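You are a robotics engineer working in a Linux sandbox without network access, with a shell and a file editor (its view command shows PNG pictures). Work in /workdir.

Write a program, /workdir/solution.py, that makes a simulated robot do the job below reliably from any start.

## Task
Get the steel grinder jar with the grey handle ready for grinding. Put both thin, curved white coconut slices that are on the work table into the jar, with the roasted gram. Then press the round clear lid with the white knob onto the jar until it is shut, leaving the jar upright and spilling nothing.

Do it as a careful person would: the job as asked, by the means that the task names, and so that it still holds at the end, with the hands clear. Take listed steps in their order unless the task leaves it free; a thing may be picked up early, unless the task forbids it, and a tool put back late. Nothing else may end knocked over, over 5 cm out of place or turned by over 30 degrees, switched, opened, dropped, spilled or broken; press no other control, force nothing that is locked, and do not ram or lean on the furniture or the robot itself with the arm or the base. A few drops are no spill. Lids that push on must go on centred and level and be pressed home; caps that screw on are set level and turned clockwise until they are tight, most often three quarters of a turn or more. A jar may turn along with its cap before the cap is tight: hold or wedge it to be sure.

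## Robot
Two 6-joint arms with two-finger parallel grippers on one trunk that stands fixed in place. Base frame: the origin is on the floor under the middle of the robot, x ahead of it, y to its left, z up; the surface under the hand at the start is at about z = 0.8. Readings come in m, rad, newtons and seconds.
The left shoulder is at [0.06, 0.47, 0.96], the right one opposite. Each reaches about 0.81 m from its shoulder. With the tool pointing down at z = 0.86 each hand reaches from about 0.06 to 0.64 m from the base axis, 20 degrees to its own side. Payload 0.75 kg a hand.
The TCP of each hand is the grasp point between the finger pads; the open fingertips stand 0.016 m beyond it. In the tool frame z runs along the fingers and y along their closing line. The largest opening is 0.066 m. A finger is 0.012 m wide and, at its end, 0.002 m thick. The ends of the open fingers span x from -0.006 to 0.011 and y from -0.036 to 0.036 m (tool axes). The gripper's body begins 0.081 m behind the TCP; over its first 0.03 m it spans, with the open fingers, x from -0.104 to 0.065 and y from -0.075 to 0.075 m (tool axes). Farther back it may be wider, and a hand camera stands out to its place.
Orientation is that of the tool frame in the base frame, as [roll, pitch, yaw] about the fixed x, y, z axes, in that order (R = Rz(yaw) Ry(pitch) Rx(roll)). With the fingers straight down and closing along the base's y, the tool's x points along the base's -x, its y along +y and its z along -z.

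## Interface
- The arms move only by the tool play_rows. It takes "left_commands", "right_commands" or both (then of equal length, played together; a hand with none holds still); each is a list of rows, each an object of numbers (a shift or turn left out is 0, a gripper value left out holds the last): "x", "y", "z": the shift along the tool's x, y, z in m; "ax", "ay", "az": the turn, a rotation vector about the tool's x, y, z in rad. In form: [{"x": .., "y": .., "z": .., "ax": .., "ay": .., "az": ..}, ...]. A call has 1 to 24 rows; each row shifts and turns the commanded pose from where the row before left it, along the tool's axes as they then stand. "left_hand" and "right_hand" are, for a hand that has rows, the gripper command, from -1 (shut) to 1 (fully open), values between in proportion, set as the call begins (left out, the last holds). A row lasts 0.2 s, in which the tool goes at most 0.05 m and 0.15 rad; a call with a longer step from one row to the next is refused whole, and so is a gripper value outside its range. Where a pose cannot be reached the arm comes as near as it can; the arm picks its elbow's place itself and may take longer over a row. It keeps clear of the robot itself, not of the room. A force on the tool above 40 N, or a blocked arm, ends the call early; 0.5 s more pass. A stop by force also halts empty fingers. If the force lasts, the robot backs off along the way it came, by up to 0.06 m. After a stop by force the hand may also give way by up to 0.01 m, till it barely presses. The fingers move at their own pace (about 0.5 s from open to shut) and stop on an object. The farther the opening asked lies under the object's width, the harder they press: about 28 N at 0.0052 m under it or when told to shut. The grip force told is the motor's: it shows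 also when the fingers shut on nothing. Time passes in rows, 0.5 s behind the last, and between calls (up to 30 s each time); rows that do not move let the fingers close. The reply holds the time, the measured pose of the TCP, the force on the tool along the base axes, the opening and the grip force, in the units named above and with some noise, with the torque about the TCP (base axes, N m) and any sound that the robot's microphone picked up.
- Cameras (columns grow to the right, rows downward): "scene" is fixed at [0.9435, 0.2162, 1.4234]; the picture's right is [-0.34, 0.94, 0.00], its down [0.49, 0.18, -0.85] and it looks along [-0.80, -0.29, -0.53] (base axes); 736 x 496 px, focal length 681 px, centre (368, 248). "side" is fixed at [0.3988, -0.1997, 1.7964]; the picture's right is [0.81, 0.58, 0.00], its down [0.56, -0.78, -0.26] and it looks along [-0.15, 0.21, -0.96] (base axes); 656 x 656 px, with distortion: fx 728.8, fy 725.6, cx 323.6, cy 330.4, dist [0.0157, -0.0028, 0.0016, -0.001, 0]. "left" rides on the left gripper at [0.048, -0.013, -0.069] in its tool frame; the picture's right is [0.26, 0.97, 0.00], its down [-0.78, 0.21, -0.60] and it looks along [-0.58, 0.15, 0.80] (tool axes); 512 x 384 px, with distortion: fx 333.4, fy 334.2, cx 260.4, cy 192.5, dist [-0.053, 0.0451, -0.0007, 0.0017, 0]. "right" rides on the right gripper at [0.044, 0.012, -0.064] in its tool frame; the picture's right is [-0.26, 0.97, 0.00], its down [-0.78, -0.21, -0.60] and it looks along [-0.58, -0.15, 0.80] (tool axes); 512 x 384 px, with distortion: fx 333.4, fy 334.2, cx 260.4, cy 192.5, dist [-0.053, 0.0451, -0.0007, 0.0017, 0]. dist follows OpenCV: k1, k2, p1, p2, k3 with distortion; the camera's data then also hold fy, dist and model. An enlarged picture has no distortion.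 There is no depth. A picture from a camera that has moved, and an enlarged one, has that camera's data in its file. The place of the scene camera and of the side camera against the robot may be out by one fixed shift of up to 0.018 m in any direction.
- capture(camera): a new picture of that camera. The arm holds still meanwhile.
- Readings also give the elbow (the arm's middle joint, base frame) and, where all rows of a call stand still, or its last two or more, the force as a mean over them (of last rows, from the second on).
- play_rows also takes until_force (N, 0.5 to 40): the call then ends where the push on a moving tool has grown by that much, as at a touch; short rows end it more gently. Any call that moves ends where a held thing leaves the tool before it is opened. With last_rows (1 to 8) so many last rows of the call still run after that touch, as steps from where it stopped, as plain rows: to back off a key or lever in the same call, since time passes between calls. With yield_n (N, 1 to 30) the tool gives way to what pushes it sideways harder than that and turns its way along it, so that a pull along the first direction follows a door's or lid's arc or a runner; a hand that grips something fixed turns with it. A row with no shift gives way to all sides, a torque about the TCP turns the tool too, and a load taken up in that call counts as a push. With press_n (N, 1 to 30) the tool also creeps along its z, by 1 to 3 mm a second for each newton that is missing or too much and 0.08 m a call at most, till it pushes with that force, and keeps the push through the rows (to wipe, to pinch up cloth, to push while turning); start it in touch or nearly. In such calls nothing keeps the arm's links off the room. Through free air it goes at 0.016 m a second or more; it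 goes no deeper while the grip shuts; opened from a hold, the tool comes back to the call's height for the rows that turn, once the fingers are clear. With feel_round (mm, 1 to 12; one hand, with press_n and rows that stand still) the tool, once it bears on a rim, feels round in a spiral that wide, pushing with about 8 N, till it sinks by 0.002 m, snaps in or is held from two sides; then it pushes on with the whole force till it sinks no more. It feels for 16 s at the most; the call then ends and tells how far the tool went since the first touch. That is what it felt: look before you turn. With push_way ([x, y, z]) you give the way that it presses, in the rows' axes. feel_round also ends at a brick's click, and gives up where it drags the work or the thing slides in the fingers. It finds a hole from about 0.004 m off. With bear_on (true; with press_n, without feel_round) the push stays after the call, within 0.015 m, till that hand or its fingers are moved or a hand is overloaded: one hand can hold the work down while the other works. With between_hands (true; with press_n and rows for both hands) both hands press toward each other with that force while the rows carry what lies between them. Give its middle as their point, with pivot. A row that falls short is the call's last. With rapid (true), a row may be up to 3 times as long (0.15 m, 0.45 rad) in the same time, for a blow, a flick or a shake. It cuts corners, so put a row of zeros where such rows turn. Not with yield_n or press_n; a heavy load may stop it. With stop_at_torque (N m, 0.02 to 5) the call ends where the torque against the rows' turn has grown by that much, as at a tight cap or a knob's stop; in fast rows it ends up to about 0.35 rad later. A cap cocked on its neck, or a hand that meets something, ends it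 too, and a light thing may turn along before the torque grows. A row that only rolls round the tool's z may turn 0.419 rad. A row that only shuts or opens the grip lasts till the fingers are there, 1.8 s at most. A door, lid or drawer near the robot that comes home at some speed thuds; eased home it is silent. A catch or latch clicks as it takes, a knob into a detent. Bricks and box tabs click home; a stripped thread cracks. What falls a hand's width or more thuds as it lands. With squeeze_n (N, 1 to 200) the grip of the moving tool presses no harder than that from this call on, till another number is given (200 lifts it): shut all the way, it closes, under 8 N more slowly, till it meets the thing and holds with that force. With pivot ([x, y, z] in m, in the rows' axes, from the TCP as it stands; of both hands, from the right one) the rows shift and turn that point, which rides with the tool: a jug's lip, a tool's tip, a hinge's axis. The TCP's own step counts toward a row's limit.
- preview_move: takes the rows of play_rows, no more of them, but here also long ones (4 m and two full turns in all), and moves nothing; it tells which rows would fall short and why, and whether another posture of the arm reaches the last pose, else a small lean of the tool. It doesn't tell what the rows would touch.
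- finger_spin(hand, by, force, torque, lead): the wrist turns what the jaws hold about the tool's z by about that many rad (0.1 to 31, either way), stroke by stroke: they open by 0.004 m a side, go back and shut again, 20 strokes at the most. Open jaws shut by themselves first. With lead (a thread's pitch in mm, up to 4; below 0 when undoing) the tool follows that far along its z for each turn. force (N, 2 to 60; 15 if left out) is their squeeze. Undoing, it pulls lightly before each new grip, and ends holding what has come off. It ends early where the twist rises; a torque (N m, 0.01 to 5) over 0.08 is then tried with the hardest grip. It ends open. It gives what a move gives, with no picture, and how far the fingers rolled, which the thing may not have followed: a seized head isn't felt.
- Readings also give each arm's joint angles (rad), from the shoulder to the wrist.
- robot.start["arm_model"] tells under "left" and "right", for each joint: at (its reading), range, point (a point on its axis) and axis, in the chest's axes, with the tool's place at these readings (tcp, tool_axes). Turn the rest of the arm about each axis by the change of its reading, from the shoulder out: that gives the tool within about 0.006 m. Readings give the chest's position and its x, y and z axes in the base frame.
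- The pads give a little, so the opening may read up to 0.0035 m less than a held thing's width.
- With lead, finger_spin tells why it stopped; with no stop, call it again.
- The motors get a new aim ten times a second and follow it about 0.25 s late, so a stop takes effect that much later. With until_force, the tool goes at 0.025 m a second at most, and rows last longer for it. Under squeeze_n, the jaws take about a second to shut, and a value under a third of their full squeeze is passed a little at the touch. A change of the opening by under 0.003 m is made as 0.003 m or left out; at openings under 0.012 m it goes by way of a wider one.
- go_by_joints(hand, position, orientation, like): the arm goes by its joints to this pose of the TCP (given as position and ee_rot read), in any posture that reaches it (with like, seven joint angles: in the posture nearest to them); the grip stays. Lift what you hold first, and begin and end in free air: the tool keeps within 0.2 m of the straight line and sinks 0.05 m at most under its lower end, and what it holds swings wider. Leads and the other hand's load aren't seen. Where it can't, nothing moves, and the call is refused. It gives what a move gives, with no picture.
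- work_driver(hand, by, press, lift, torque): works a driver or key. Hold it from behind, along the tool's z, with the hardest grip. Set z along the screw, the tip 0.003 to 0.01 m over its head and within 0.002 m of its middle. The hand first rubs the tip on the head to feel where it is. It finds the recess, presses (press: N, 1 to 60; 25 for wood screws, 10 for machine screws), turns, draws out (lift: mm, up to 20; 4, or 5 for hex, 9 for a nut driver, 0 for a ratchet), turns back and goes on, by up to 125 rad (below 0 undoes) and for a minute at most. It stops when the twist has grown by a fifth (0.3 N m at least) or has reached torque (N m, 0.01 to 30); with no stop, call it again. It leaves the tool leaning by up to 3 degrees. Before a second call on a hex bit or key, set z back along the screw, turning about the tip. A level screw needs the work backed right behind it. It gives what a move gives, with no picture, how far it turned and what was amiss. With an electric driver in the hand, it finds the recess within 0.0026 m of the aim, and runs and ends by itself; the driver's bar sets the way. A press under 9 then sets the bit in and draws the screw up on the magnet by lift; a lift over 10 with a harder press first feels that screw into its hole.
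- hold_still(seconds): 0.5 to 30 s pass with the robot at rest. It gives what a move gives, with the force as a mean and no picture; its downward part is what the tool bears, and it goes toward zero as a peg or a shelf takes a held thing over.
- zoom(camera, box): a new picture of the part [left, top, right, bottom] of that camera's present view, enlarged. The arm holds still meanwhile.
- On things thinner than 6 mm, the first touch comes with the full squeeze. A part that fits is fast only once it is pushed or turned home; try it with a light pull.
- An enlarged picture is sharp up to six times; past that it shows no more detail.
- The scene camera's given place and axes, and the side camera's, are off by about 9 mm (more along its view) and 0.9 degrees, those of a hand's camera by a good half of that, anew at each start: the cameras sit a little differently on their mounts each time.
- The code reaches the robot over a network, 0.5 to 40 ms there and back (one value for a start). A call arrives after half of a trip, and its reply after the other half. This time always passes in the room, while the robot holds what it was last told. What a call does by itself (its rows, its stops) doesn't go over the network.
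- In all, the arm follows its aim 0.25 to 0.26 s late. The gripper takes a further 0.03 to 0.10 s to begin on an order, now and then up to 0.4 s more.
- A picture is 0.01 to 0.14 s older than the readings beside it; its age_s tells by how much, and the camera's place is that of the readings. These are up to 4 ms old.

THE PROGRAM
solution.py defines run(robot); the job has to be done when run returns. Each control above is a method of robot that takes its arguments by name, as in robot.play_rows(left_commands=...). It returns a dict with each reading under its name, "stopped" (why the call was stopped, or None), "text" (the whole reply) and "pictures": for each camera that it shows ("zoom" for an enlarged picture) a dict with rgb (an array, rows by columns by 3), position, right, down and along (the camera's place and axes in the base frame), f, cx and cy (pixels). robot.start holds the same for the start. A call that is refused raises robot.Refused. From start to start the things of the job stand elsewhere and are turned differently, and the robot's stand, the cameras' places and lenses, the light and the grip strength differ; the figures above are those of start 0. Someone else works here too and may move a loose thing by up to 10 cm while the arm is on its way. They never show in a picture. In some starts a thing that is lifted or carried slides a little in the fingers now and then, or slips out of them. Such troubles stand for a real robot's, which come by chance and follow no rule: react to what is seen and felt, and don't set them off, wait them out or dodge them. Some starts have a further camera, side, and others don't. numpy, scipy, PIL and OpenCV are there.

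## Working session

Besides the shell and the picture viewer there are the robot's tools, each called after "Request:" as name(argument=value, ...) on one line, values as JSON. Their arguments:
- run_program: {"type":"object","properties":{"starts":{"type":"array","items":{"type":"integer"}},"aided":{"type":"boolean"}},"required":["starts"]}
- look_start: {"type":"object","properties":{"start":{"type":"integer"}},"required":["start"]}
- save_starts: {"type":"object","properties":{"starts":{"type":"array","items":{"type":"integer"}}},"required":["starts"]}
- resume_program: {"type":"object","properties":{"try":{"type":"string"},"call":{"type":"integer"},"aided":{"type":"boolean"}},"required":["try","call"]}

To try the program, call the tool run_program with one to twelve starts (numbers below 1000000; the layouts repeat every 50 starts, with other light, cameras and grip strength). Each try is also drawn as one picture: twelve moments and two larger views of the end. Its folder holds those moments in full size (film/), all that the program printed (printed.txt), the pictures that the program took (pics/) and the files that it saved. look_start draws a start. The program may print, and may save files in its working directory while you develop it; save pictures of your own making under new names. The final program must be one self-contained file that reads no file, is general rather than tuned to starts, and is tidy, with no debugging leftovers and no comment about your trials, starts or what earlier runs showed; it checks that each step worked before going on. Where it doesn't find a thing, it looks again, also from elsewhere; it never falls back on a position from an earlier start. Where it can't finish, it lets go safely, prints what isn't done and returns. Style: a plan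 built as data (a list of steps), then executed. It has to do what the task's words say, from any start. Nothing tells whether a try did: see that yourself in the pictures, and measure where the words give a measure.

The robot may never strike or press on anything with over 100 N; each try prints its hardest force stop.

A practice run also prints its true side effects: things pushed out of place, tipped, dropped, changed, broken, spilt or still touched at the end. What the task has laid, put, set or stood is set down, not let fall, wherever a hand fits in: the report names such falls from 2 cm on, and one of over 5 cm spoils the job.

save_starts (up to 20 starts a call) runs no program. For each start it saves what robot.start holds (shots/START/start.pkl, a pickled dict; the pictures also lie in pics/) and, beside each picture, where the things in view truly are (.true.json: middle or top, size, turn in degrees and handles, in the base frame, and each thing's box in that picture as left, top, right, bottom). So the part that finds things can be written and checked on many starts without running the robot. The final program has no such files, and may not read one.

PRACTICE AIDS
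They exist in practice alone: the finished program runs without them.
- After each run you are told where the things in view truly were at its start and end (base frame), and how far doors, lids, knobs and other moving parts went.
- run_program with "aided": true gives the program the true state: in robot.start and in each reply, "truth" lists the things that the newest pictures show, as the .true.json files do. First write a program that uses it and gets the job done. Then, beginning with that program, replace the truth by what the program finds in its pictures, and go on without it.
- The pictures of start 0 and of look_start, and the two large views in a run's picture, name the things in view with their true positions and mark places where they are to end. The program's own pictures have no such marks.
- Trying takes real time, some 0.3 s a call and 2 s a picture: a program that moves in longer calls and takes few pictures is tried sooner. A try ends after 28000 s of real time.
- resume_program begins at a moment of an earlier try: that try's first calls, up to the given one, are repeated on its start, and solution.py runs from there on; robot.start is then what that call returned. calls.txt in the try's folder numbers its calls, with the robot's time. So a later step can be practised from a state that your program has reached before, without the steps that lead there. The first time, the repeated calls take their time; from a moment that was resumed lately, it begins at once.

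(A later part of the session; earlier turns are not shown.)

```bash
cd /workdir && wc -l dev/src/*.py && ls runs | tail -30
```

```text
  109 dev/src/1_head.py
   79 dev/src/2_view.py
  226 dev/src/3_arm.py
  159 dev/src/4_calib.py
  251 dev/src/5_detect.py
  125 dev/src/6_plan.py
  495 dev/src/7_job.py
 1444 total
016_start0
017_start0
018_start0
019_start0
019_start2
020_start0
021_start0
022_start0
023_start0
024_start0
025_start0
026_start0
027_start0
028_start0
029_start1
029_start5
030_start1
031_start4
031_start5
031_start7
032_start0
032_start11
032_start12
032_start13
032_start18
032_start3
032_start5
032_start6
032_start8
032_start9
```

```bash
cd /workdir && cat dev/src/1_head.py dev/src/3_arm.py
```

```text
"""Puts two coconut slices into a grinder jar and presses the jar's lid shut.

The arms' readings are some millimetres and degrees off, so the program first calibrates both
arms against the grain of the table, as their hand cameras see it. Everything after that is
measured and planned in the table's frame. Poses are 4 x 4 matrices; units are m, rad and N.
"""
from dataclasses import dataclass, replace
from functools import lru_cache
from itertools import product

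import cv2
import numpy as np
from scipy import ndimage
from scipy.optimize import least_squares
from scipy.spatial import cKDTree
from scipy.spatial.transform import Rotation

TABLE = 0.8
WORK_AREA = (0.14, -0.48, 0.68, 0.48)       # least x, least y, greatest x, greatest y
UP = np.array([0.0, 0.0, 1.0])

# The hand, in its tool frame.
OPEN = 0.066
FINGERTIP = np.array([0.003, 0.0, 0.016])
FINGER_SECTIONS = (         # z, least x, greatest x, thickness
    (0.016, -0.002, 0.008, 0.002),
    (-0.015, -0.014, 0.013, 0.014),
    (-0.045, -0.026, 0.018, 0.032),
    (-0.065, -0.027, 0.020, 0.034))
HAND_PARTS = (              # least x, greatest x, greatest y, the z at which the part begins
    (-0.024, 0.024, 0.077, -0.076),
    (-0.033, 0.033, 0.077, -0.092),
    (0.020, 0.068, 0.032, -0.060),
    (-0.113, -0.030, 0.034, -0.092))
CAMERA = np.array([0.046, 0.0, -0.067])
WRIST = np.array([0.0, 0.0, -0.2])
WRIST_REACH = 0.585
FULL_SQUEEZE = 200
CRUISE = 1.19       # the wrist's height at which the hand and its load pass over everything
DEAD_BAND = np.array([0.003, 0.032, 0.008, 0.003, 0.009, 0.003])    # of each joint's friction


class Trouble(Exception):
    """A step did not work; the text says why."""


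# ---------------------------------------------------------------------------------- geometry

def frame(rotation=np.eye(3), position=(0.0, 0.0, 0.0)):
    pose = np.eye(4)
    pose[:3, :3], pose[:3, 3] = rotation, position
    return pose


def turn(vector):
    return cv2.Rodrigues(np.array(vector, float))[0]


def turn_of(rotation):
    return Rotation.from_matrix(rotation).as_rotvec()


def place(pose, points):
    return np.asarray(points) @ pose[:3, :3].T + pose[:3, 3]


def nudge(change, about):
    """The motion that turns by change[3:] about a point and shifts by change[:3]."""
    rotation = turn(change[3:])
    return frame(rotation, about - rotation @ about + change[:3])


def gap(pose, other):
    """The shift and the turn that lead from one pose to another."""
    return np.r_[other[:3, 3] - pose[:3, 3], turn_of(other[:3, :3] @ pose[:3, :3].T)]


def shifted(pose, shift):
    return frame(position=shift) @ pose


def direction(angle):
    return np.stack([np.cos(angle), np.sin(angle), np.zeros_like(angle)], -1)


def tilt_of(pose):
    return float(np.arccos(min(pose[2, 2], 1.0)))


def apart(point, other):
    """The distance between two points as seen from above."""
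    return float(np.hypot(point[0] - other[0], point[1] - other[1]))


def hand_pose(position, heading, pitch=0.0, roll=0.0, point=(0.0, 0.0, 0.0)):
    """The tool pose with its `point` at `position`, the fingers down and the camera facing `heading`.

    A positive pitch swings the fingers toward the heading, about their closing line; a roll
    swings them sideways.
    """
    rotation = turn(UP * heading) @ turn([roll, 0.0, 0.0]) @ turn([0.0, np.pi - pitch, 0.0])
    return frame(rotation, np.asarray(position) - rotation @ point)


def finger_corners(side, opening):
    return np.array([(x, side * (opening / 2 + y), z) for z, back, front, thickness in FINGER_SECTIONS
                     for x in (back, front) for y in (0.0, thickness)])


# -------------------------------------------------------------------------------------- arms

class Arm:
    """One arm: its model, the errors of its readings, and its moves in the table's frame."""

    # How far each error may be off: joint zeros, joint sag, the arm's foot, the camera's mount.
    ERROR_SPREAD = np.repeat([0.04, 0.03, 0.006, 0.008, 0.0005, 0.01], [6, 6, 3, 3, 3, 3])
    MOVING = [0, 1, 3, 4, 5, 6]

    def __init__(self, robot, name):
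        self.robot, self.name = robot, name
        model = robot.start["arm_model"][name]
        chest = frame(np.array(robot.start["chest axes"]).T, robot.start["chest position"])
        self.rest, self.limits, points, axes = (np.array(model[key])[self.MOVING]
                                                for key in ("at", "range", "point", "axis"))
        self.points, self.axes = place(chest, points), axes @ chest[:3, :3].T
        self.axes /= np.linalg.norm(self.axes, axis=1, keepdims=True)
        self.tool = chest @ frame(turn(turn_of(np.array(model["tool_axes"]).T)), model["tcp"])
        self.shoulder = self.points[1]
        self.side = np.sign(self.shoulder[1])
        self.errors = np.zeros(len(self.ERROR_SPREAD))
        self.touch_up = np.eye(4)       # what the newest picture adds to the model
        self.slack = np.zeros(6)        # where each joint stands in its dead band, from -1 to 1
        self.lead = np.zeros(6)         # of the command over the joints, when the hand was last free
        self.joints = self.rest
        self.load = None                # the thing in the fingers
        self.snapped = False            # whether a snap was heard since this was last cleared
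        self.note(robot.start)
        self.command = self.read_pose
        self.finder = View(robot.start["pictures"][name], OPEN)     # serves to aim enlarged pictures
        self.told_mount = self.mount = np.linalg.inv(self.read_pose) @ self.finder.pose

    def chain(self, joints):
        """The tool's pose as it would be read at these joint angles, and its Jacobian."""
        moved, axes, points = np.eye(4), [], []
        for axis, point, angle in zip(self.axes, self.points, joints - self.rest):
            axes.append(moved[:3, :3] @ axis)
            points.append(place(moved, point))
            moved = moved @ nudge(np.r_[0.0, 0.0, 0.0, axis * angle], point)
        pose = moved @ self.tool
        return pose, np.c_[np.cross(axes, pose[:3, 3] - points), axes].T

    def modelled(self, joints, errors):
        """Where the tool truly is at these joint readings, given the arm's errors."""
        load = -self.chain(joints)[1][2]
        bent = self.chain(joints + errors[:6] + errors[6:12] * load)[0]
        return nudge(errors[12:18], self.shoulder) @ bent

    def camera_mount(self, errors):
        return nudge(errors[18:], FINGERTIP) @ self.mount

    def true_pose(self, joints):
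        return self.touch_up @ self.modelled(joints, self.errors)

    def solve(self, pose, pose_at, joints):
        """The joint angles near `joints` at which pose_at gives this pose."""
        for _ in range(40):
            miss = gap(pose_at(joints), pose)
            if np.abs(miss).max() < 1e-5:
                break
            step = np.linalg.lstsq(self.chain(joints)[1], miss, rcond=1e-3)[0]
            joints = joints + step * min(1.0, 0.5 / np.abs(step[:5]).max())
        return joints

    def read_joints(self, pose, near):
        return self.solve(pose, lambda joints: self.chain(joints)[0], near)

    def wrist(self, pose):
        """The wrist's place at this tool pose, from the shoulder."""
        return place(pose, WRIST) - self.shoulder

    def twist(self, pose):
        """Roughly the last joint's angle at this pose."""
        return np.angle((pose[1, 1] - 1j * pose[0, 1]) / (self.wrist(pose)[:2] @ [1, 1j]))

    def raised(self, pose, height):
        """The pose so much higher, and drawn toward the shoulder if it would be out of reach."""
        wrist = self.wrist(pose) + UP * height
        share = np.sqrt(max((WRIST_REACH - 0.002) ** 2 - wrist[2] ** 2, 0.0)) / np.linalg.norm(wrist[:2])
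        return shifted(pose, np.r_[wrist[:2] * min(share - 1, 0.0), height])

    def way_up(self, pose):
        """Poses that lead from this one up to cruising height."""
        return [self.raised(pose, height) for height in np.linspace(0, max(CRUISE - place(pose, WRIST)[2], 0), 7)]

    def joints_for(self, pose):
        """The joint readings that put the tool truly at this pose, or None if it is out of reach."""
        wrist = self.wrist(pose)
        if np.linalg.norm(wrist) > WRIST_REACH + 0.005 or np.linalg.norm(wrist[:2]) < 0.15:
            return None
        seed = np.array([np.arctan2(wrist[1], wrist[0]) * self.axes[0, 2], 0.2, 1.3, 0.0, 1.5, 0.0])
        joints = self.solve(pose, self.true_pose, seed)
        joints[5] = (joints[5] + np.pi) % (2 * np.pi) - np.pi
        within = (joints > self.limits[:, 0] + 0.1).all() and (joints < self.limits[:, 1] - 0.1).all()
        exact = np.abs(gap(self.true_pose(joints), pose)).max() < 1e-3
        return joints if within and exact and joints[4] > 0.3 else None

    @property
    def pose(self):
        return self.true_pose(self.joints)

    @property
    def aim(self):
        """The joint angles that are commanded."""
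        return self.read_joints(self.command, self.joints)

    def note(self, reply):
        """Takes over the readings of a reply."""
        self.read_pose = frame(Rotation.from_euler("xyz", reply[self.name + "_ee_rot"]).as_matrix(),
                               reply[self.name + "_position"])
        self.joints = self.read_joints(self.read_pose, np.array(reply[self.name + "_joint angles"])[self.MOVING])
        self.opening = reply[self.name + "_gripper_width"]
        self.squeeze = reply[self.name + "_finger_force"]
        self.force = np.array(reply[self.name + "_wrist_force"])
        self.listen(reply)

    def listen(self, reply):
        self.snapped |= any("heard" in line and "snap" in line for line in reply["text"].splitlines())

    def play(self, poses, **options):
        """Leads the commanded pose through these poses, a row for each."""
        for first in range(0, len(poses), 24):
            rows = []
            for pose in poses[first:first + 24]:
                step = gap(np.eye(4), np.linalg.inv(self.command) @ pose)
                rows.append(dict(zip(("x", "y", "z", "ax", "ay", "az"), step.tolist())))
                self.command = pose
            reply = self.robot.play_rows(**{self.name + "_commands": rows}, **options)
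            self.note(reply)
            if reply["stopped"]:
                self.command, self.slack = self.read_pose, np.zeros(6)
                raise Trouble(f"the {self.name} arm was {reply['stopped']}")

    def drive(self, joints, pace):
        """Goes toward these joint readings with the wrist on a straight line, `pace` m a row at most.

        A joint that has to turn back is first led through its dead band.
        """
        before = self.joints
        way = joints - before
        take_up = np.where(np.abs(way) > 0.0008, np.sign(way) - self.slack, 0.0) * DEAD_BAND / 2
        start, end = self.command, self.chain(self.aim + way + take_up)[0]
        roll = (way + take_up)[5] * np.sign(self.axes[5] @ self.tool[:3, 2])
        swing = turn_of(end[:3, :3] @ turn(-UP * roll) @ start[:3, :3].T)
        wrists = place(start, WRIST), place(end, WRIST)
        angle = np.linalg.norm(swing) + abs(roll)
        length = np.linalg.norm(wrists[1] - wrists[0]) + np.linalg.norm(swing) * abs(WRIST[2])
        count = int(1.6 * max(length / pace, angle / min(0.14, 5 * pace))) + 1
        poses = []
        for share in (1 - np.cos(np.pi * np.arange(1, count + 1) / count)) / 2:
            rotation = turn(swing * share) @ start[:3, :3] @ turn(UP * roll * share)
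            poses.append(frame(rotation, wrists[0] + share * (wrists[1] - wrists[0]) - rotation @ WRIST))
        self.play(poses + [end])
        moved = self.joints - before
        self.slack = np.where(np.abs(moved) > 0.003, np.sign(moved),
                              np.clip(self.slack + 2 * (way + take_up - moved) / DEAD_BAND, -1, 1))

    def move(self, pose, pace=0.045, within=None):
        """Goes to a true pose; with `within`, corrects until it is that near."""
        joints = self.joints_for(pose)
        if joints is None:
            raise Trouble(f"the {self.name} arm cannot reach {pose[:3, 3].round(3)}")
        for _ in range(6):
            self.drive(joints, pace)
            miss = gap(self.pose, pose)
            if within is None or max(np.linalg.norm(miss[:3]), 0.1 * np.linalg.norm(miss[3:])) < within:
                break

    def lower(self, pose, step=0.003):
        """Goes straight down toward a pose until it is there or blocked; tells how much is left."""
        stalls, free = 0, True
        while (left := self.pose[2, 3] - pose[2, 3]) > step / 4 and stalls < 3:
            if free:
                self.lead = self.aim - self.joints - self.slack * DEAD_BAND / 3
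            way = min(left, max(step, left - 4 * step))
            self.move(shifted(pose, UP * (left - way)), 0.012)
            gone = left - (self.pose[2, 3] - pose[2, 3])
            stalls = stalls + 1 if gone < 0.0004 else 0
            free = free and gone > 0.8 * way
        return left

    def ease(self):
        """Takes off nearly all of the push that has built up in lowering."""
        self.play([self.chain(joints)[0] for joints in np.linspace(self.aim, self.joints + self.lead, 4)[1:]])
        self.slack = np.zeros(6)

    def rise(self):
        """Goes up to cruising height."""
        if place(self.pose, WRIST)[2] < CRUISE - 0.01:
            way = self.way_up(self.pose)
            self.move(way[2], 0.015)
            self.move(way[-1], 0.025)

    def travel(self, pose):
        """Goes at cruising height to the top of the way down to a pose."""
        self.rise()
        self.move(self.way_up(pose)[-1], 0.045 if self.load is None else 0.03)

    def park(self):
        pose = hand_pose([0.26, self.side * 0.5, 1.08], 0.0)
        if np.abs(gap(self.pose, pose)).max() > 0.05:
            self.travel(pose)

    def grip(self, opening, squeeze=FULL_SQUEEZE):
        self.play([self.command] * 5, squeeze_n=squeeze, **{self.name + "_hand": 2 * opening / OPEN - 1})

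    def capture(self, points=None):
        """A picture from the hand's camera, placed by the arm's model; enlarged round `points`, if given."""
        if points is None:
            reply = self.robot.capture(camera=self.name)
        else:
            self.finder.pose = self.pose @ self.camera_mount(self.errors)
            pixels, size = self.finder.pixels(points), np.array(self.finder.clear.shape[::-1])
            corners = np.r_[np.clip(pixels.min(0), 0, size - 80), np.clip(pixels.max(0), 80, size)]
            reply = self.robot.zoom(camera=self.name, box=corners.round().astype(int).tolist())
        self.listen(reply)
        view = View(reply["pictures"][self.name if points is None else "zoom"], self.opening)
        view.joints = self.read_joints(view.pose @ np.linalg.inv(self.told_mount), self.joints)
        self.locate(view)
        return view

    def locate(self, view):
        view.hand = self.modelled(view.joints, self.errors)
        view.pose = view.hand @ self.camera_mount(self.errors)
```

```bash
cd /workdir && cat dev/src/7_job.py
```

```text
# ----------------------------------------------------------------------------------- the job

# Poses of the left hand for looking over the table (x, y, z, heading and pitch in degrees);
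# the right hand mirrors them.
SURVEY = ((0.20, 0.27, 1.10, -15, -12), (0.22, 0.08, 1.08, -15, -12), (0.38, 0.36, 1.08, -105, -10),
          (0.36, 0.20, 1.00, -95, 0), (0.50, 0.22, 1.02, 175, -10), (0.34, 0.04, 1.00, 70, -5))
SURVEY_SHIFTS = ((0.0, 0.0), (0.0, -0.03), (0.0, 0.05))     # for looking again from elsewhere
SPARE_SPOTS = box(np.arange(0.26, 0.47, 0.02), np.arange(-0.28, 0.29, 0.02), [TABLE])
AROUND_RIM = cylinder((0.08, 0.09), (0.07, 0.15))
SLICES = 2
SLICE_SQUEEZE = 7       # a slice breaks under a firm grip
HANDOVER_COST = 15.0
ON_ITS_FACES = 0.0045   # the opening under which a slice has rolled in the fingers and may hang lower
EMPTY = 0.0007          # the opening under which the fingers hold nothing


class Job:
    """What is known of the things, and the actions that the plan is made of."""

    def __init__(self, robot):
        self.robot = robot
        self.arms = [Arm(robot, name) for name in ("left", "right")]
        self.table = None
        self.misses = 0                 # surveys in a row that did not find everything
        self.jar = self.lid = None      # poses of their feet
        self.lid_in_hand = None
        self.slices = []                # those on the table
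        self.released = 0               # the slices let go over the gram
        self.loaded = 0                 # the slices known to lie in the jar
        self.taken = NO_POINTS          # the spots in the jar that these cover
        self.parked = False

    def other(self, arm):
        return self.arms[arm is self.arms[0]]

    @property
    def snapped(self):
        return any(arm.snapped for arm in self.arms)

    @property
    def shut(self):
        """Whether the lid was heard to go home, and was last seen to sit on the jar."""
        if self.lid is None or not self.snapped:
            return False
        return np.linalg.norm(self.lid[:3, 3] - self.jar[:3, 3] - UP * SEAT) < 0.007 and tilt_of(self.lid) < 0.05

    # Looking.

    def look(self, arm, points=None):
        """A picture from a hand. A whole one is placed by the table's grain, and refines the hand's pose."""
        view = arm.capture(points)
        view.mask_fingers()
        modelled = view.hand
        if points is None and self.table.settle(view):
            arm.touch_up = view.hand @ np.linalg.inv(modelled)
        else:
            view.hand, view.pose = arm.touch_up @ view.hand, arm.touch_up @ view.pose
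        return view

    def watch(self, worker):
        """An enlarged picture of the jar's top from the hand that isn't working."""
        return self.look(self.other(worker), place(self.jar, AROUND_RIM))

    def sweep(self, arm, take):
        """Pictures of the table from all round, each made by take()."""
        self.other(arm).park()
        arm.rise()
        arm.grip(OPEN)
        ahead, aside = SURVEY_SHIFTS[self.misses % len(SURVEY_SHIFTS)]
        views = []
        for x, y, z, heading, pitch in SURVEY:
            position = x + ahead, arm.side * (y + aside), z
            arm.move(hand_pose(position, arm.side * np.radians(heading), np.radians(pitch)))
            views.append(take())
        arm.park()
        return views

    def calibrate(self):
        """Calibrates both arms on their first sweeps, and gives the pictures of these."""
        shots = []
        for arm in self.arms:
            views = self.sweep(arm, arm.capture)
            find_mount(arm, views)
            for view in views:
                arm.locate(view)
                view.mask_fingers()
                shots.append((arm, view))
        self.table = TableMap(shots)
        return [view for _, view in shots]

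    def survey(self):
        """Finds the jar, the lid and the slices anew."""
        if self.table is None:
            views = self.calibrate()
        else:
            views = [view for arm in self.arms for view in self.sweep(arm, lambda: self.look(arm))]
        self.misses += 1
        self.slices = []
        area = Grid(WORK_AREA, 0.002)
        jar, self.lid = find_jar(views, area), find_standing(views, LID_RING, area)
        if self.lid is None and self.jar is not None:
            self.lid = find_standing(views, LID_RING, Grid.around(self.jar[:2, 3], 0.06, 0.002), TABLE + SEAT, 5)
            jar = self.jar if jar is None and self.lid is not None else jar
        if jar is None or self.lid is None:
            raise Trouble(f"the {'jar' if jar is None else 'lid'} is not in sight")
        self.jar = jar
        if self.loaded < SLICES:
            hidden = place(jar, JAR_BODY), place(jar, JAR_HANDLE), place(self.lid, LID_BODY)
            self.slices = find_slices(views, Grid(WORK_AREA, 0.001), hidden)[:SLICES]
            counts = [self.released, SLICES - len(self.slices)]
            counts.append(self.count_slices() if any(counts) else 0)
            self.loaded = self.released = int(np.median(counts))
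        if len(self.slices) + self.loaded >= SLICES:
            self.misses = 0

    def look_down(self, target):
        """Brings the hand that gets there best to look straight down on a target; gives that arm."""
        options = [option for slant, pitch in ((0, -25), (6, -20), (12, -10))
                   for option in viewpoints(target, 0.23, np.radians(slant), np.radians(pitch))]
        choices = [(cheapest(arm, options, self.jar), arm) for arm in self.arms]
        choices = [(option.cost + 3 * apart(arm.pose[:3, 3], target), option, arm) for option, arm in choices if option]
        if not choices:
            raise Trouble("no hand can look down on the jar")
        _, option, arm = min(choices, key=lambda choice: choice[0])
        self.post_watcher(arm, option.pose[:3, 3])
        arm.grip(OPEN)
        arm.travel(option.pose)
        return arm

    def count_slices(self):
        """How many slices are to be seen in the jar."""
        for _ in range(3):
            arm = self.look_down(np.r_[self.jar[:2, 3], GRAM])
            if self.check_jar(arm):
                view = self.look(arm, place(self.jar, cylinder((0.06, GRAM - TABLE))))
                count, self.taken = slices_in_jar(view, self.jar)
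                return count
        raise Trouble("the jar does not stay put")

    def post_watcher(self, worker, *places):
        """Brings the other hand to where it sees the jar and keeps off the worker at these places."""
        watcher, rim = self.other(worker), self.jar[:3, 3] + UP * 0.1
        options = []
        for distance, slant, pitch in ((0.4, 49, 20), (0.47, 49, 20), (0.5, 58, 28), (0.6, 62, 30)):
            for option in viewpoints(rim, distance, np.radians(slant), np.radians(pitch)):
                spot = option.pose[:3, 3]
                if all(apart(spot, each) > 0.22 and watcher.side * (spot - each)[1] > 0.15 for each in (rim, *places)):
                    cost = option.cost + 3 * apart(spot, watcher.pose[:3, 3]) - 8 * watcher.side * (spot - rim)[1]
                    options.append(replace(option, cost=cost))
        choice = cheapest(watcher, options, self.jar)
        if choice is None:
            watcher.park()
        elif np.abs(gap(watcher.pose, choice.pose)).max() > 0.05:
            watcher.travel(choice.pose)
            self.look(watcher)

    def check_jar(self, worker):
        """Measures the jar anew with both hands' cameras; tells whether it has stayed where it was."""
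        before, own = self.jar, self.look(worker)
        jar = fit_band([own, self.watch(worker)], JAR_RIM, before)
        if jar is None or apart(jar[:3, 3], before[:3, 3]) > 0.004:
            views = [own, self.look(self.other(worker))]
            centre = search_band(views, JAR_RIM, Grid.around(before[:2, 3], 0.12, 0.002))[0]
            views[1] = self.look(self.other(worker), AROUND_RIM + np.r_[centre, TABLE])
            jar = find_jar(views, Grid.around(centre, 0.01, 0.002))
        if jar is None:
            raise Trouble("the jar is no longer in sight")
        self.jar = jar
        return apart(jar[:3, 3], before[:3, 3]) < 0.004

    # Picking up and putting down.

    def choose_pick(self, grasps, goals, lid):
        """The arm and the grasp by which a thing is best brought to one of goals(grasp), or else handed over."""
        plans = []
        for pitch, arm in product(PITCHES, self.arms):
            least = min((cost for cost, _, _ in plans), default=np.inf)
            grasp = cheapest(arm, (each for each in grasps if each.pitch == pitch and each.cost < least), self.jar, lid)
            if grasp and grasp.cost < least:
                goal = cheapest(arm, goals(grasp), self.jar)
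                plans.append((grasp.cost + (goal.cost if goal else HANDOVER_COST), arm, grasp))
        return min(plans, key=lambda plan: plan[0], default=(None, None, None))[1:]

    def approach(self, arm, grasp):
        """Brings the open hand to a little over a grasp, and gives its picture from there."""
        self.post_watcher(arm, grasp.pose[:3, 3])
        arm.rise()
        arm.grip(grasp.opening)
        arm.travel(grasp.pose)
        way = arm.way_up(grasp.pose)
        arm.move(way[5], 0.03)
        open_jar_near = self.lid[2, 3] < TABLE + SEAT / 2 and apart(grasp.pose[:3, 3], self.jar[:3, 3]) < 0.3
        if open_jar_near and not self.check_jar(arm):
            raise Trouble("the jar has been moved")
        arm.move(way[3], 0.02)
        arm.move(arm.raised(grasp.pose, 0.028), 0.02)
        return self.look(arm)

    def shut_on(self, arm, grasp, squeeze, widths):
        """Shuts the fingers on a thing of a width between `widths`; anew where a light squeeze comes out wrong."""
        for _ in range(5):
            arm.grip(0.0, squeeze)
            width, force = arm.opening, arm.squeeze
            if widths[0] < width < widths[1] and (squeeze == FULL_SQUEEZE or 0.75 < force / squeeze < 1.7):
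                return
            arm.grip(grasp.opening)
            if width < widths[0]:
                break
        raise Trouble(f"the fingers closed to {width * 1000:.0f} mm, with {force:.0f} N")

    def lift(self, arm, pitch, foot, points):
        """Lifts what is in the fingers: a thing that stands on `foot`, with this outline."""
        to_tool = np.linalg.inv(arm.pose)
        arm.load = Load(pitch, place(to_tool, foot), place(to_tool, points))
        arm.move(arm.raised(arm.pose, 0.014), 0.012, within=0.004)
        self.check_load(arm)
        arm.rise()
        self.check_load(arm)

    @staticmethod
    def check_load(arm):
        if arm.opening < EMPTY:
            raise Trouble("it has slipped from the fingers")

    @staticmethod
    def let_go(arm):
        arm.grip(np.clip(arm.opening + 0.012, 0.018, OPEN))
        arm.load = None
        arm.rise()

    def bring(self, arm, goals, height, outline=NO_POINTS):
        """Carries the load to `height` over the best of goals() at the jar, wherever that now is.

        Gives that goal, or None if the arm reaches none.
        """
        for _ in range(3):
            goal = cheapest(arm, goals(), self.jar, load=outline)
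            if goal is None:
                return None
            self.post_watcher(arm)
            arm.travel(goal.pose)
            arm.move(arm.raised(goal.pose, height), 0.02)
            self.check_load(arm)
            before = self.jar
            if self.check_jar(arm):
                return shifted(goal.pose, self.jar[:3, 3] - before[:3, 3])
        raise Trouble("the jar does not stay put")

    def spare_spots(self, shoulder, start):
        """Free spots of the table, each with a cost that grows away from `start` and out of easy reach."""
        for spot in SPARE_SPOTS:
            room = clearance(LID_BODY + spot, self.jar, self.lid)
            if room > 0.015 and all(apart(spot, arc.middle) > 0.09 for arc in self.slices):
                yield 100 * max(apart(spot, shoulder), 0.5) + 100 * max(0.05 - room, 0) + 10 * apart(spot, start), spot

    def set_down(self, arm):
        """Puts the load on a free spot of the table, within reach of the arm nearest to the jar."""
        shoulder = min((each.shoulder for each in self.arms), key=lambda point: apart(point, self.jar[:3, 3]))
        options = [Option(cost, hand_pose(spot, heading, arm.load.pitch, point=arm.load.foot))
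                   for cost, spot in self.spare_spots(shoulder, arm.pose[:3, 3]) for heading in HEADINGS]
        spot = cheapest(arm, options, self.jar, self.lid, arm.load.points)
        if spot is None:
            raise Trouble("there is no free spot to put it down")
        self.other(arm).park()
        arm.travel(spot.pose)
        arm.move(arm.raised(spot.pose, 0.025), 0.02)
        self.look(arm)
        arm.lower(shifted(spot.pose, -UP * 0.002))
        arm.ease()
        self.let_go(arm)

    def free_hands(self):
        """Puts down whatever is held, and takes the hands up."""
        for arm in self.arms:
            if arm.load is not None:
                arm.play([arm.command] * 5)
                if arm.opening < EMPTY or self.shut:
                    self.let_go(arm)
            arm.rise()
            if arm.load is not None:
                self.set_down(arm)

    # The slices.

    def pinch(self, arm, grasp, arc):
        """Brings the fingertips down on both sides of a slice, and shuts them gently."""
        if not shows_slice(self.approach(arm, grasp), arc):
            raise Trouble("the slice is no longer where it was")
        left = arm.lower(shifted(grasp.pose, -UP * 0.002))
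        arm.ease()
        if left > 0.0055:
            raise Trouble("a finger has landed on something")
        self.shut_on(arm, grasp, SLICE_SQUEEZE, (0.002, 0.0115) if grasp.opening == SLICE_OPENING else (0.03, 0.062))

    def drag_slice(self, arc):
        """Drags a slice that no upright hand can get at to a spot where one can."""
        def way_to(spot):
            return np.linspace(0, spot - arc.middle, round(apart(spot, arc.middle) / 0.015) + 2)[1:]

        def free(spot):
            points = np.vstack([place(grasp.pose, hand_surface(grasp.opening)), arc.line])
            swept = (points + way_to(spot)[:, None]).reshape(-1, 3)
            return (clearance(swept, self.jar, self.lid) > ROOM
                    and all(cKDTree(swept).query(other.line)[0].min() > 0.012 for other in self.slices)
                    and arm.joints_for(shifted(grasp.pose, spot - arc.middle)) is not None)

        arm, grasp = self.choose_pick(list(drag_grasps(arc)), lambda grasp: (), self.lid)
        spots = [] if arm is None else sorted(self.spare_spots(arm.shoulder, arc.middle), key=lambda each: each[0])
        spot = next((spot for _, spot in spots if free(spot)), None)
        if spot is None:
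            raise Trouble("no hand can get at the slice")
        self.pinch(arm, grasp, arc)
        start = arm.pose
        try:
            for shift in way_to(spot):
                arm.move(shifted(start, shift), 0.008)
        finally:
            self.let_go(arm)

    def load_slice(self):
        """Brings one slice from the table onto the gram, or else to where it is easier to get at."""
        def drops(grasp):
            return slice_drops(self.jar, place(np.linalg.inv(grasp.pose), arc.line), self.taken)

        if not self.slices:
            raise Trouble("no slice is in sight on the table")
        arc = self.slices.pop(0)
        arm, grasp = self.choose_pick(list(slice_grasps(arc)), drops, self.lid)
        if arm is None:
            return self.drag_slice(arc)
        self.pinch(arm, grasp, arc)
        self.lift(arm, 0.0, place(arm.pose, FINGERTIP) - UP * 0.005, arc.line + UP * 0.003)

        drop = self.bring(arm, lambda: drops(grasp), 0.07, arm.load.points)
        if drop is None:
            return self.set_down(arm)
        arm.move(arm.raised(drop, 0.05), 0.012, within=0.003)
        arm.move(arm.raised(drop, 0.02), 0.012)
        if arm.opening < ON_ITS_FACES:
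            drop = shifted(drop, UP * 0.005)
        if arm.lower(drop, 0.005) > 0.006:
            raise Trouble("the hand does not get down to the gram")
        if not self.check_jar(arm):
            raise Trouble("the jar has been moved")
        self.check_load(arm)
        self.let_go(arm)
        self.released += 1
        self.loaded = min(self.count_slices(), self.released)

    # The lid.

    def seats(self, grasp):
        """The hand's poses with the lid, held by this grasp, on the jar."""
        return knob_grasps(frame(position=self.jar[:3, 3] + UP * SEAT), [grasp.pitch])

    def take_lid(self):
        """Lifts the lid by its knob; gives the arm and the grasp."""
        arm, grasp = self.choose_pick(list(knob_grasps(self.lid, PITCHES)), self.seats, None)
        if arm is None:
            raise Trouble("no hand can get at the lid")
        lid = fit_band([self.approach(arm, grasp)], LID_RING, self.lid, 3)
        if lid is None:
            raise Trouble("the lid is no longer where it was")
        pose = shifted(grasp.pose, lid[:3, 3] - self.lid[:3, 3])
        if arm.lower(pose) > 0.003:
            raise Trouble("a finger has landed on something")
        arm.move(pose, 0.012, within=0.0015)
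        self.shut_on(arm, grasp, FULL_SQUEEZE, (0.022, 0.035))
        self.lid_in_hand, self.lid = np.linalg.inv(arm.pose) @ lid, None
        self.lift(arm, grasp.pitch, lid[:3, 3], place(lid, LID_BODY))
        return arm, grasp

    def held_lid(self, arm):
        """The lid's pose: its tilt as the other hand sees it, its place as this one does."""
        self.check_load(arm)
        own, other = self.look(arm), self.watch(arm)
        lid = fit_band([own, other], LID_RING, own.hand @ self.lid_in_hand, 5, (0.012, 0.005, 0.002))
        if lid is None:
            raise Trouble("the lid does not show in the fingers")
        for view, free in ((other, 5), (own, 3)):
            refined = fit_band([view], LID_RING, lid, free, (0.003, 0.002))
            lid = lid if refined is None else refined
        self.lid_in_hand = np.linalg.inv(own.hand) @ lid
        return lid

    def seated_hand(self, arm):
        """The hand's pose, turned as little as may be, that puts the lid level on the jar."""
        lid = self.held_lid(arm)
        change = np.r_[self.jar[:3, 3] + UP * SEAT - lid[:3, 3], np.cross(lid[:3, 2], UP)]
        return nudge(change, lid[:3, 3]) @ arm.pose

    def seat_lid(self, arm):
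        """Lowers the lid until its skirt is inside the jar's rim; tells whether it got there.

        A lid that has caught on the rim leans; it is eased up and moved toward its low side.
        """
        for height in (0.02, 0.011):
            arm.move(shifted(self.seated_hand(arm), UP * height), 0.012, within=0.0015)
        seat = self.seated_hand(arm)
        for _ in range(4):
            arm.lower(seat, 0.002)
            lid = self.held_lid(arm)
            if tilt_of(lid) < 0.028 and lid[2, 3] < TABLE + SEAT + 0.003:
                return True
            arm.ease()
            seat[:2, 3] = arm.pose[:2, 3] + 0.002 * lid[:2, 2] / np.linalg.norm(lid[:2, 2])
            arm.move(shifted(arm.pose, UP * 0.003), 0.012)
            arm.move(shifted(seat, UP * 0.006), 0.012, within=0.001)
        return False

    def press(self, arm):
        """Presses straight down, harder and harder, until the lid snaps home or the arm nears its limit."""
        start = arm.pose
        for _ in range(14):
            if self.snapped or arm.force[2] > 28 or np.linalg.norm(arm.force) > 35:
                break
            arm.move(shifted(start, UP * (arm.pose[2, 3] - start[2, 3] - 0.004)), 0.012)
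        arm.ease()

    def close_jar(self):
        """Takes the lid by its knob, sets it on the jar and presses it home."""
        arm, grasp = self.take_lid()
        for each in self.arms:
            each.snapped = False
        for _ in range(3):
            if self.bring(arm, lambda: self.seats(grasp), 0.04) is None:
                return self.set_down(arm)
            try:
                if self.seat_lid(arm):
                    self.press(arm)
            except Trouble as trouble:
                self.check_load(arm)
                print(f"while setting the lid on: {trouble}")
            if self.snapped:
                break
        else:
            raise Trouble("the lid does not go home")
        self.lid = frame(position=self.jar[:3, 3] + UP * SEAT)
        self.let_go(arm)
        arm = self.look_down(self.lid[:3, 3] - UP * 0.04)
        self.lid = fit_band([self.look(arm), self.watch(arm)], LID_RING, self.lid, 5, (0.01, 0.005, 0.002))

    def clear_hands(self):
        for arm in self.arms:
            arm.park()
        self.parked = True


@dataclass(frozen=True)
class Step:
    name: str
    act: object
    done: object
    tries: int


PLAN = [
    Step("find the jar, its lid and the slices", Job.survey, lambda job: job.lid is not None and job.slices, 4),
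    Step("put the first slice into the jar", Job.load_slice, lambda job: job.loaded >= 1, 8),
    Step("put the second slice into the jar", Job.load_slice, lambda job: job.loaded >= 2, 8),
    Step("press the lid shut", Job.close_jar, lambda job: job.shut, 6),
    Step("take the hands clear", Job.clear_hands, lambda job: job.parked, 2),
]


def carry_out(job, step):
    """Tries a step until its check holds; before each further try, looks at everything anew."""
    for attempt in range(step.tries):
        try:
            if attempt:
                job.free_hands()
                job.survey()
            if not step.done(job):
                step.act(job)
            if step.done(job):
                return True
        except (Trouble, job.robot.Refused) as trouble:
            print(f"{step.name}: {trouble}")
    return False


def run(robot):
    job = Job(robot)
    for index, step in enumerate(PLAN):
        if not carry_out(job, step):
            for tidy_up in (job.free_hands, job.clear_hands):
                try:
                    tidy_up()
                except (Trouble, robot.Refused) as trouble:
                    print(f"while stopping: {trouble}")
            print("Not done: " + "; ".join(later.name for later in PLAN[index:]) + ".")
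            return
    print("Done: both slices are in the jar and its lid is shut.")
```

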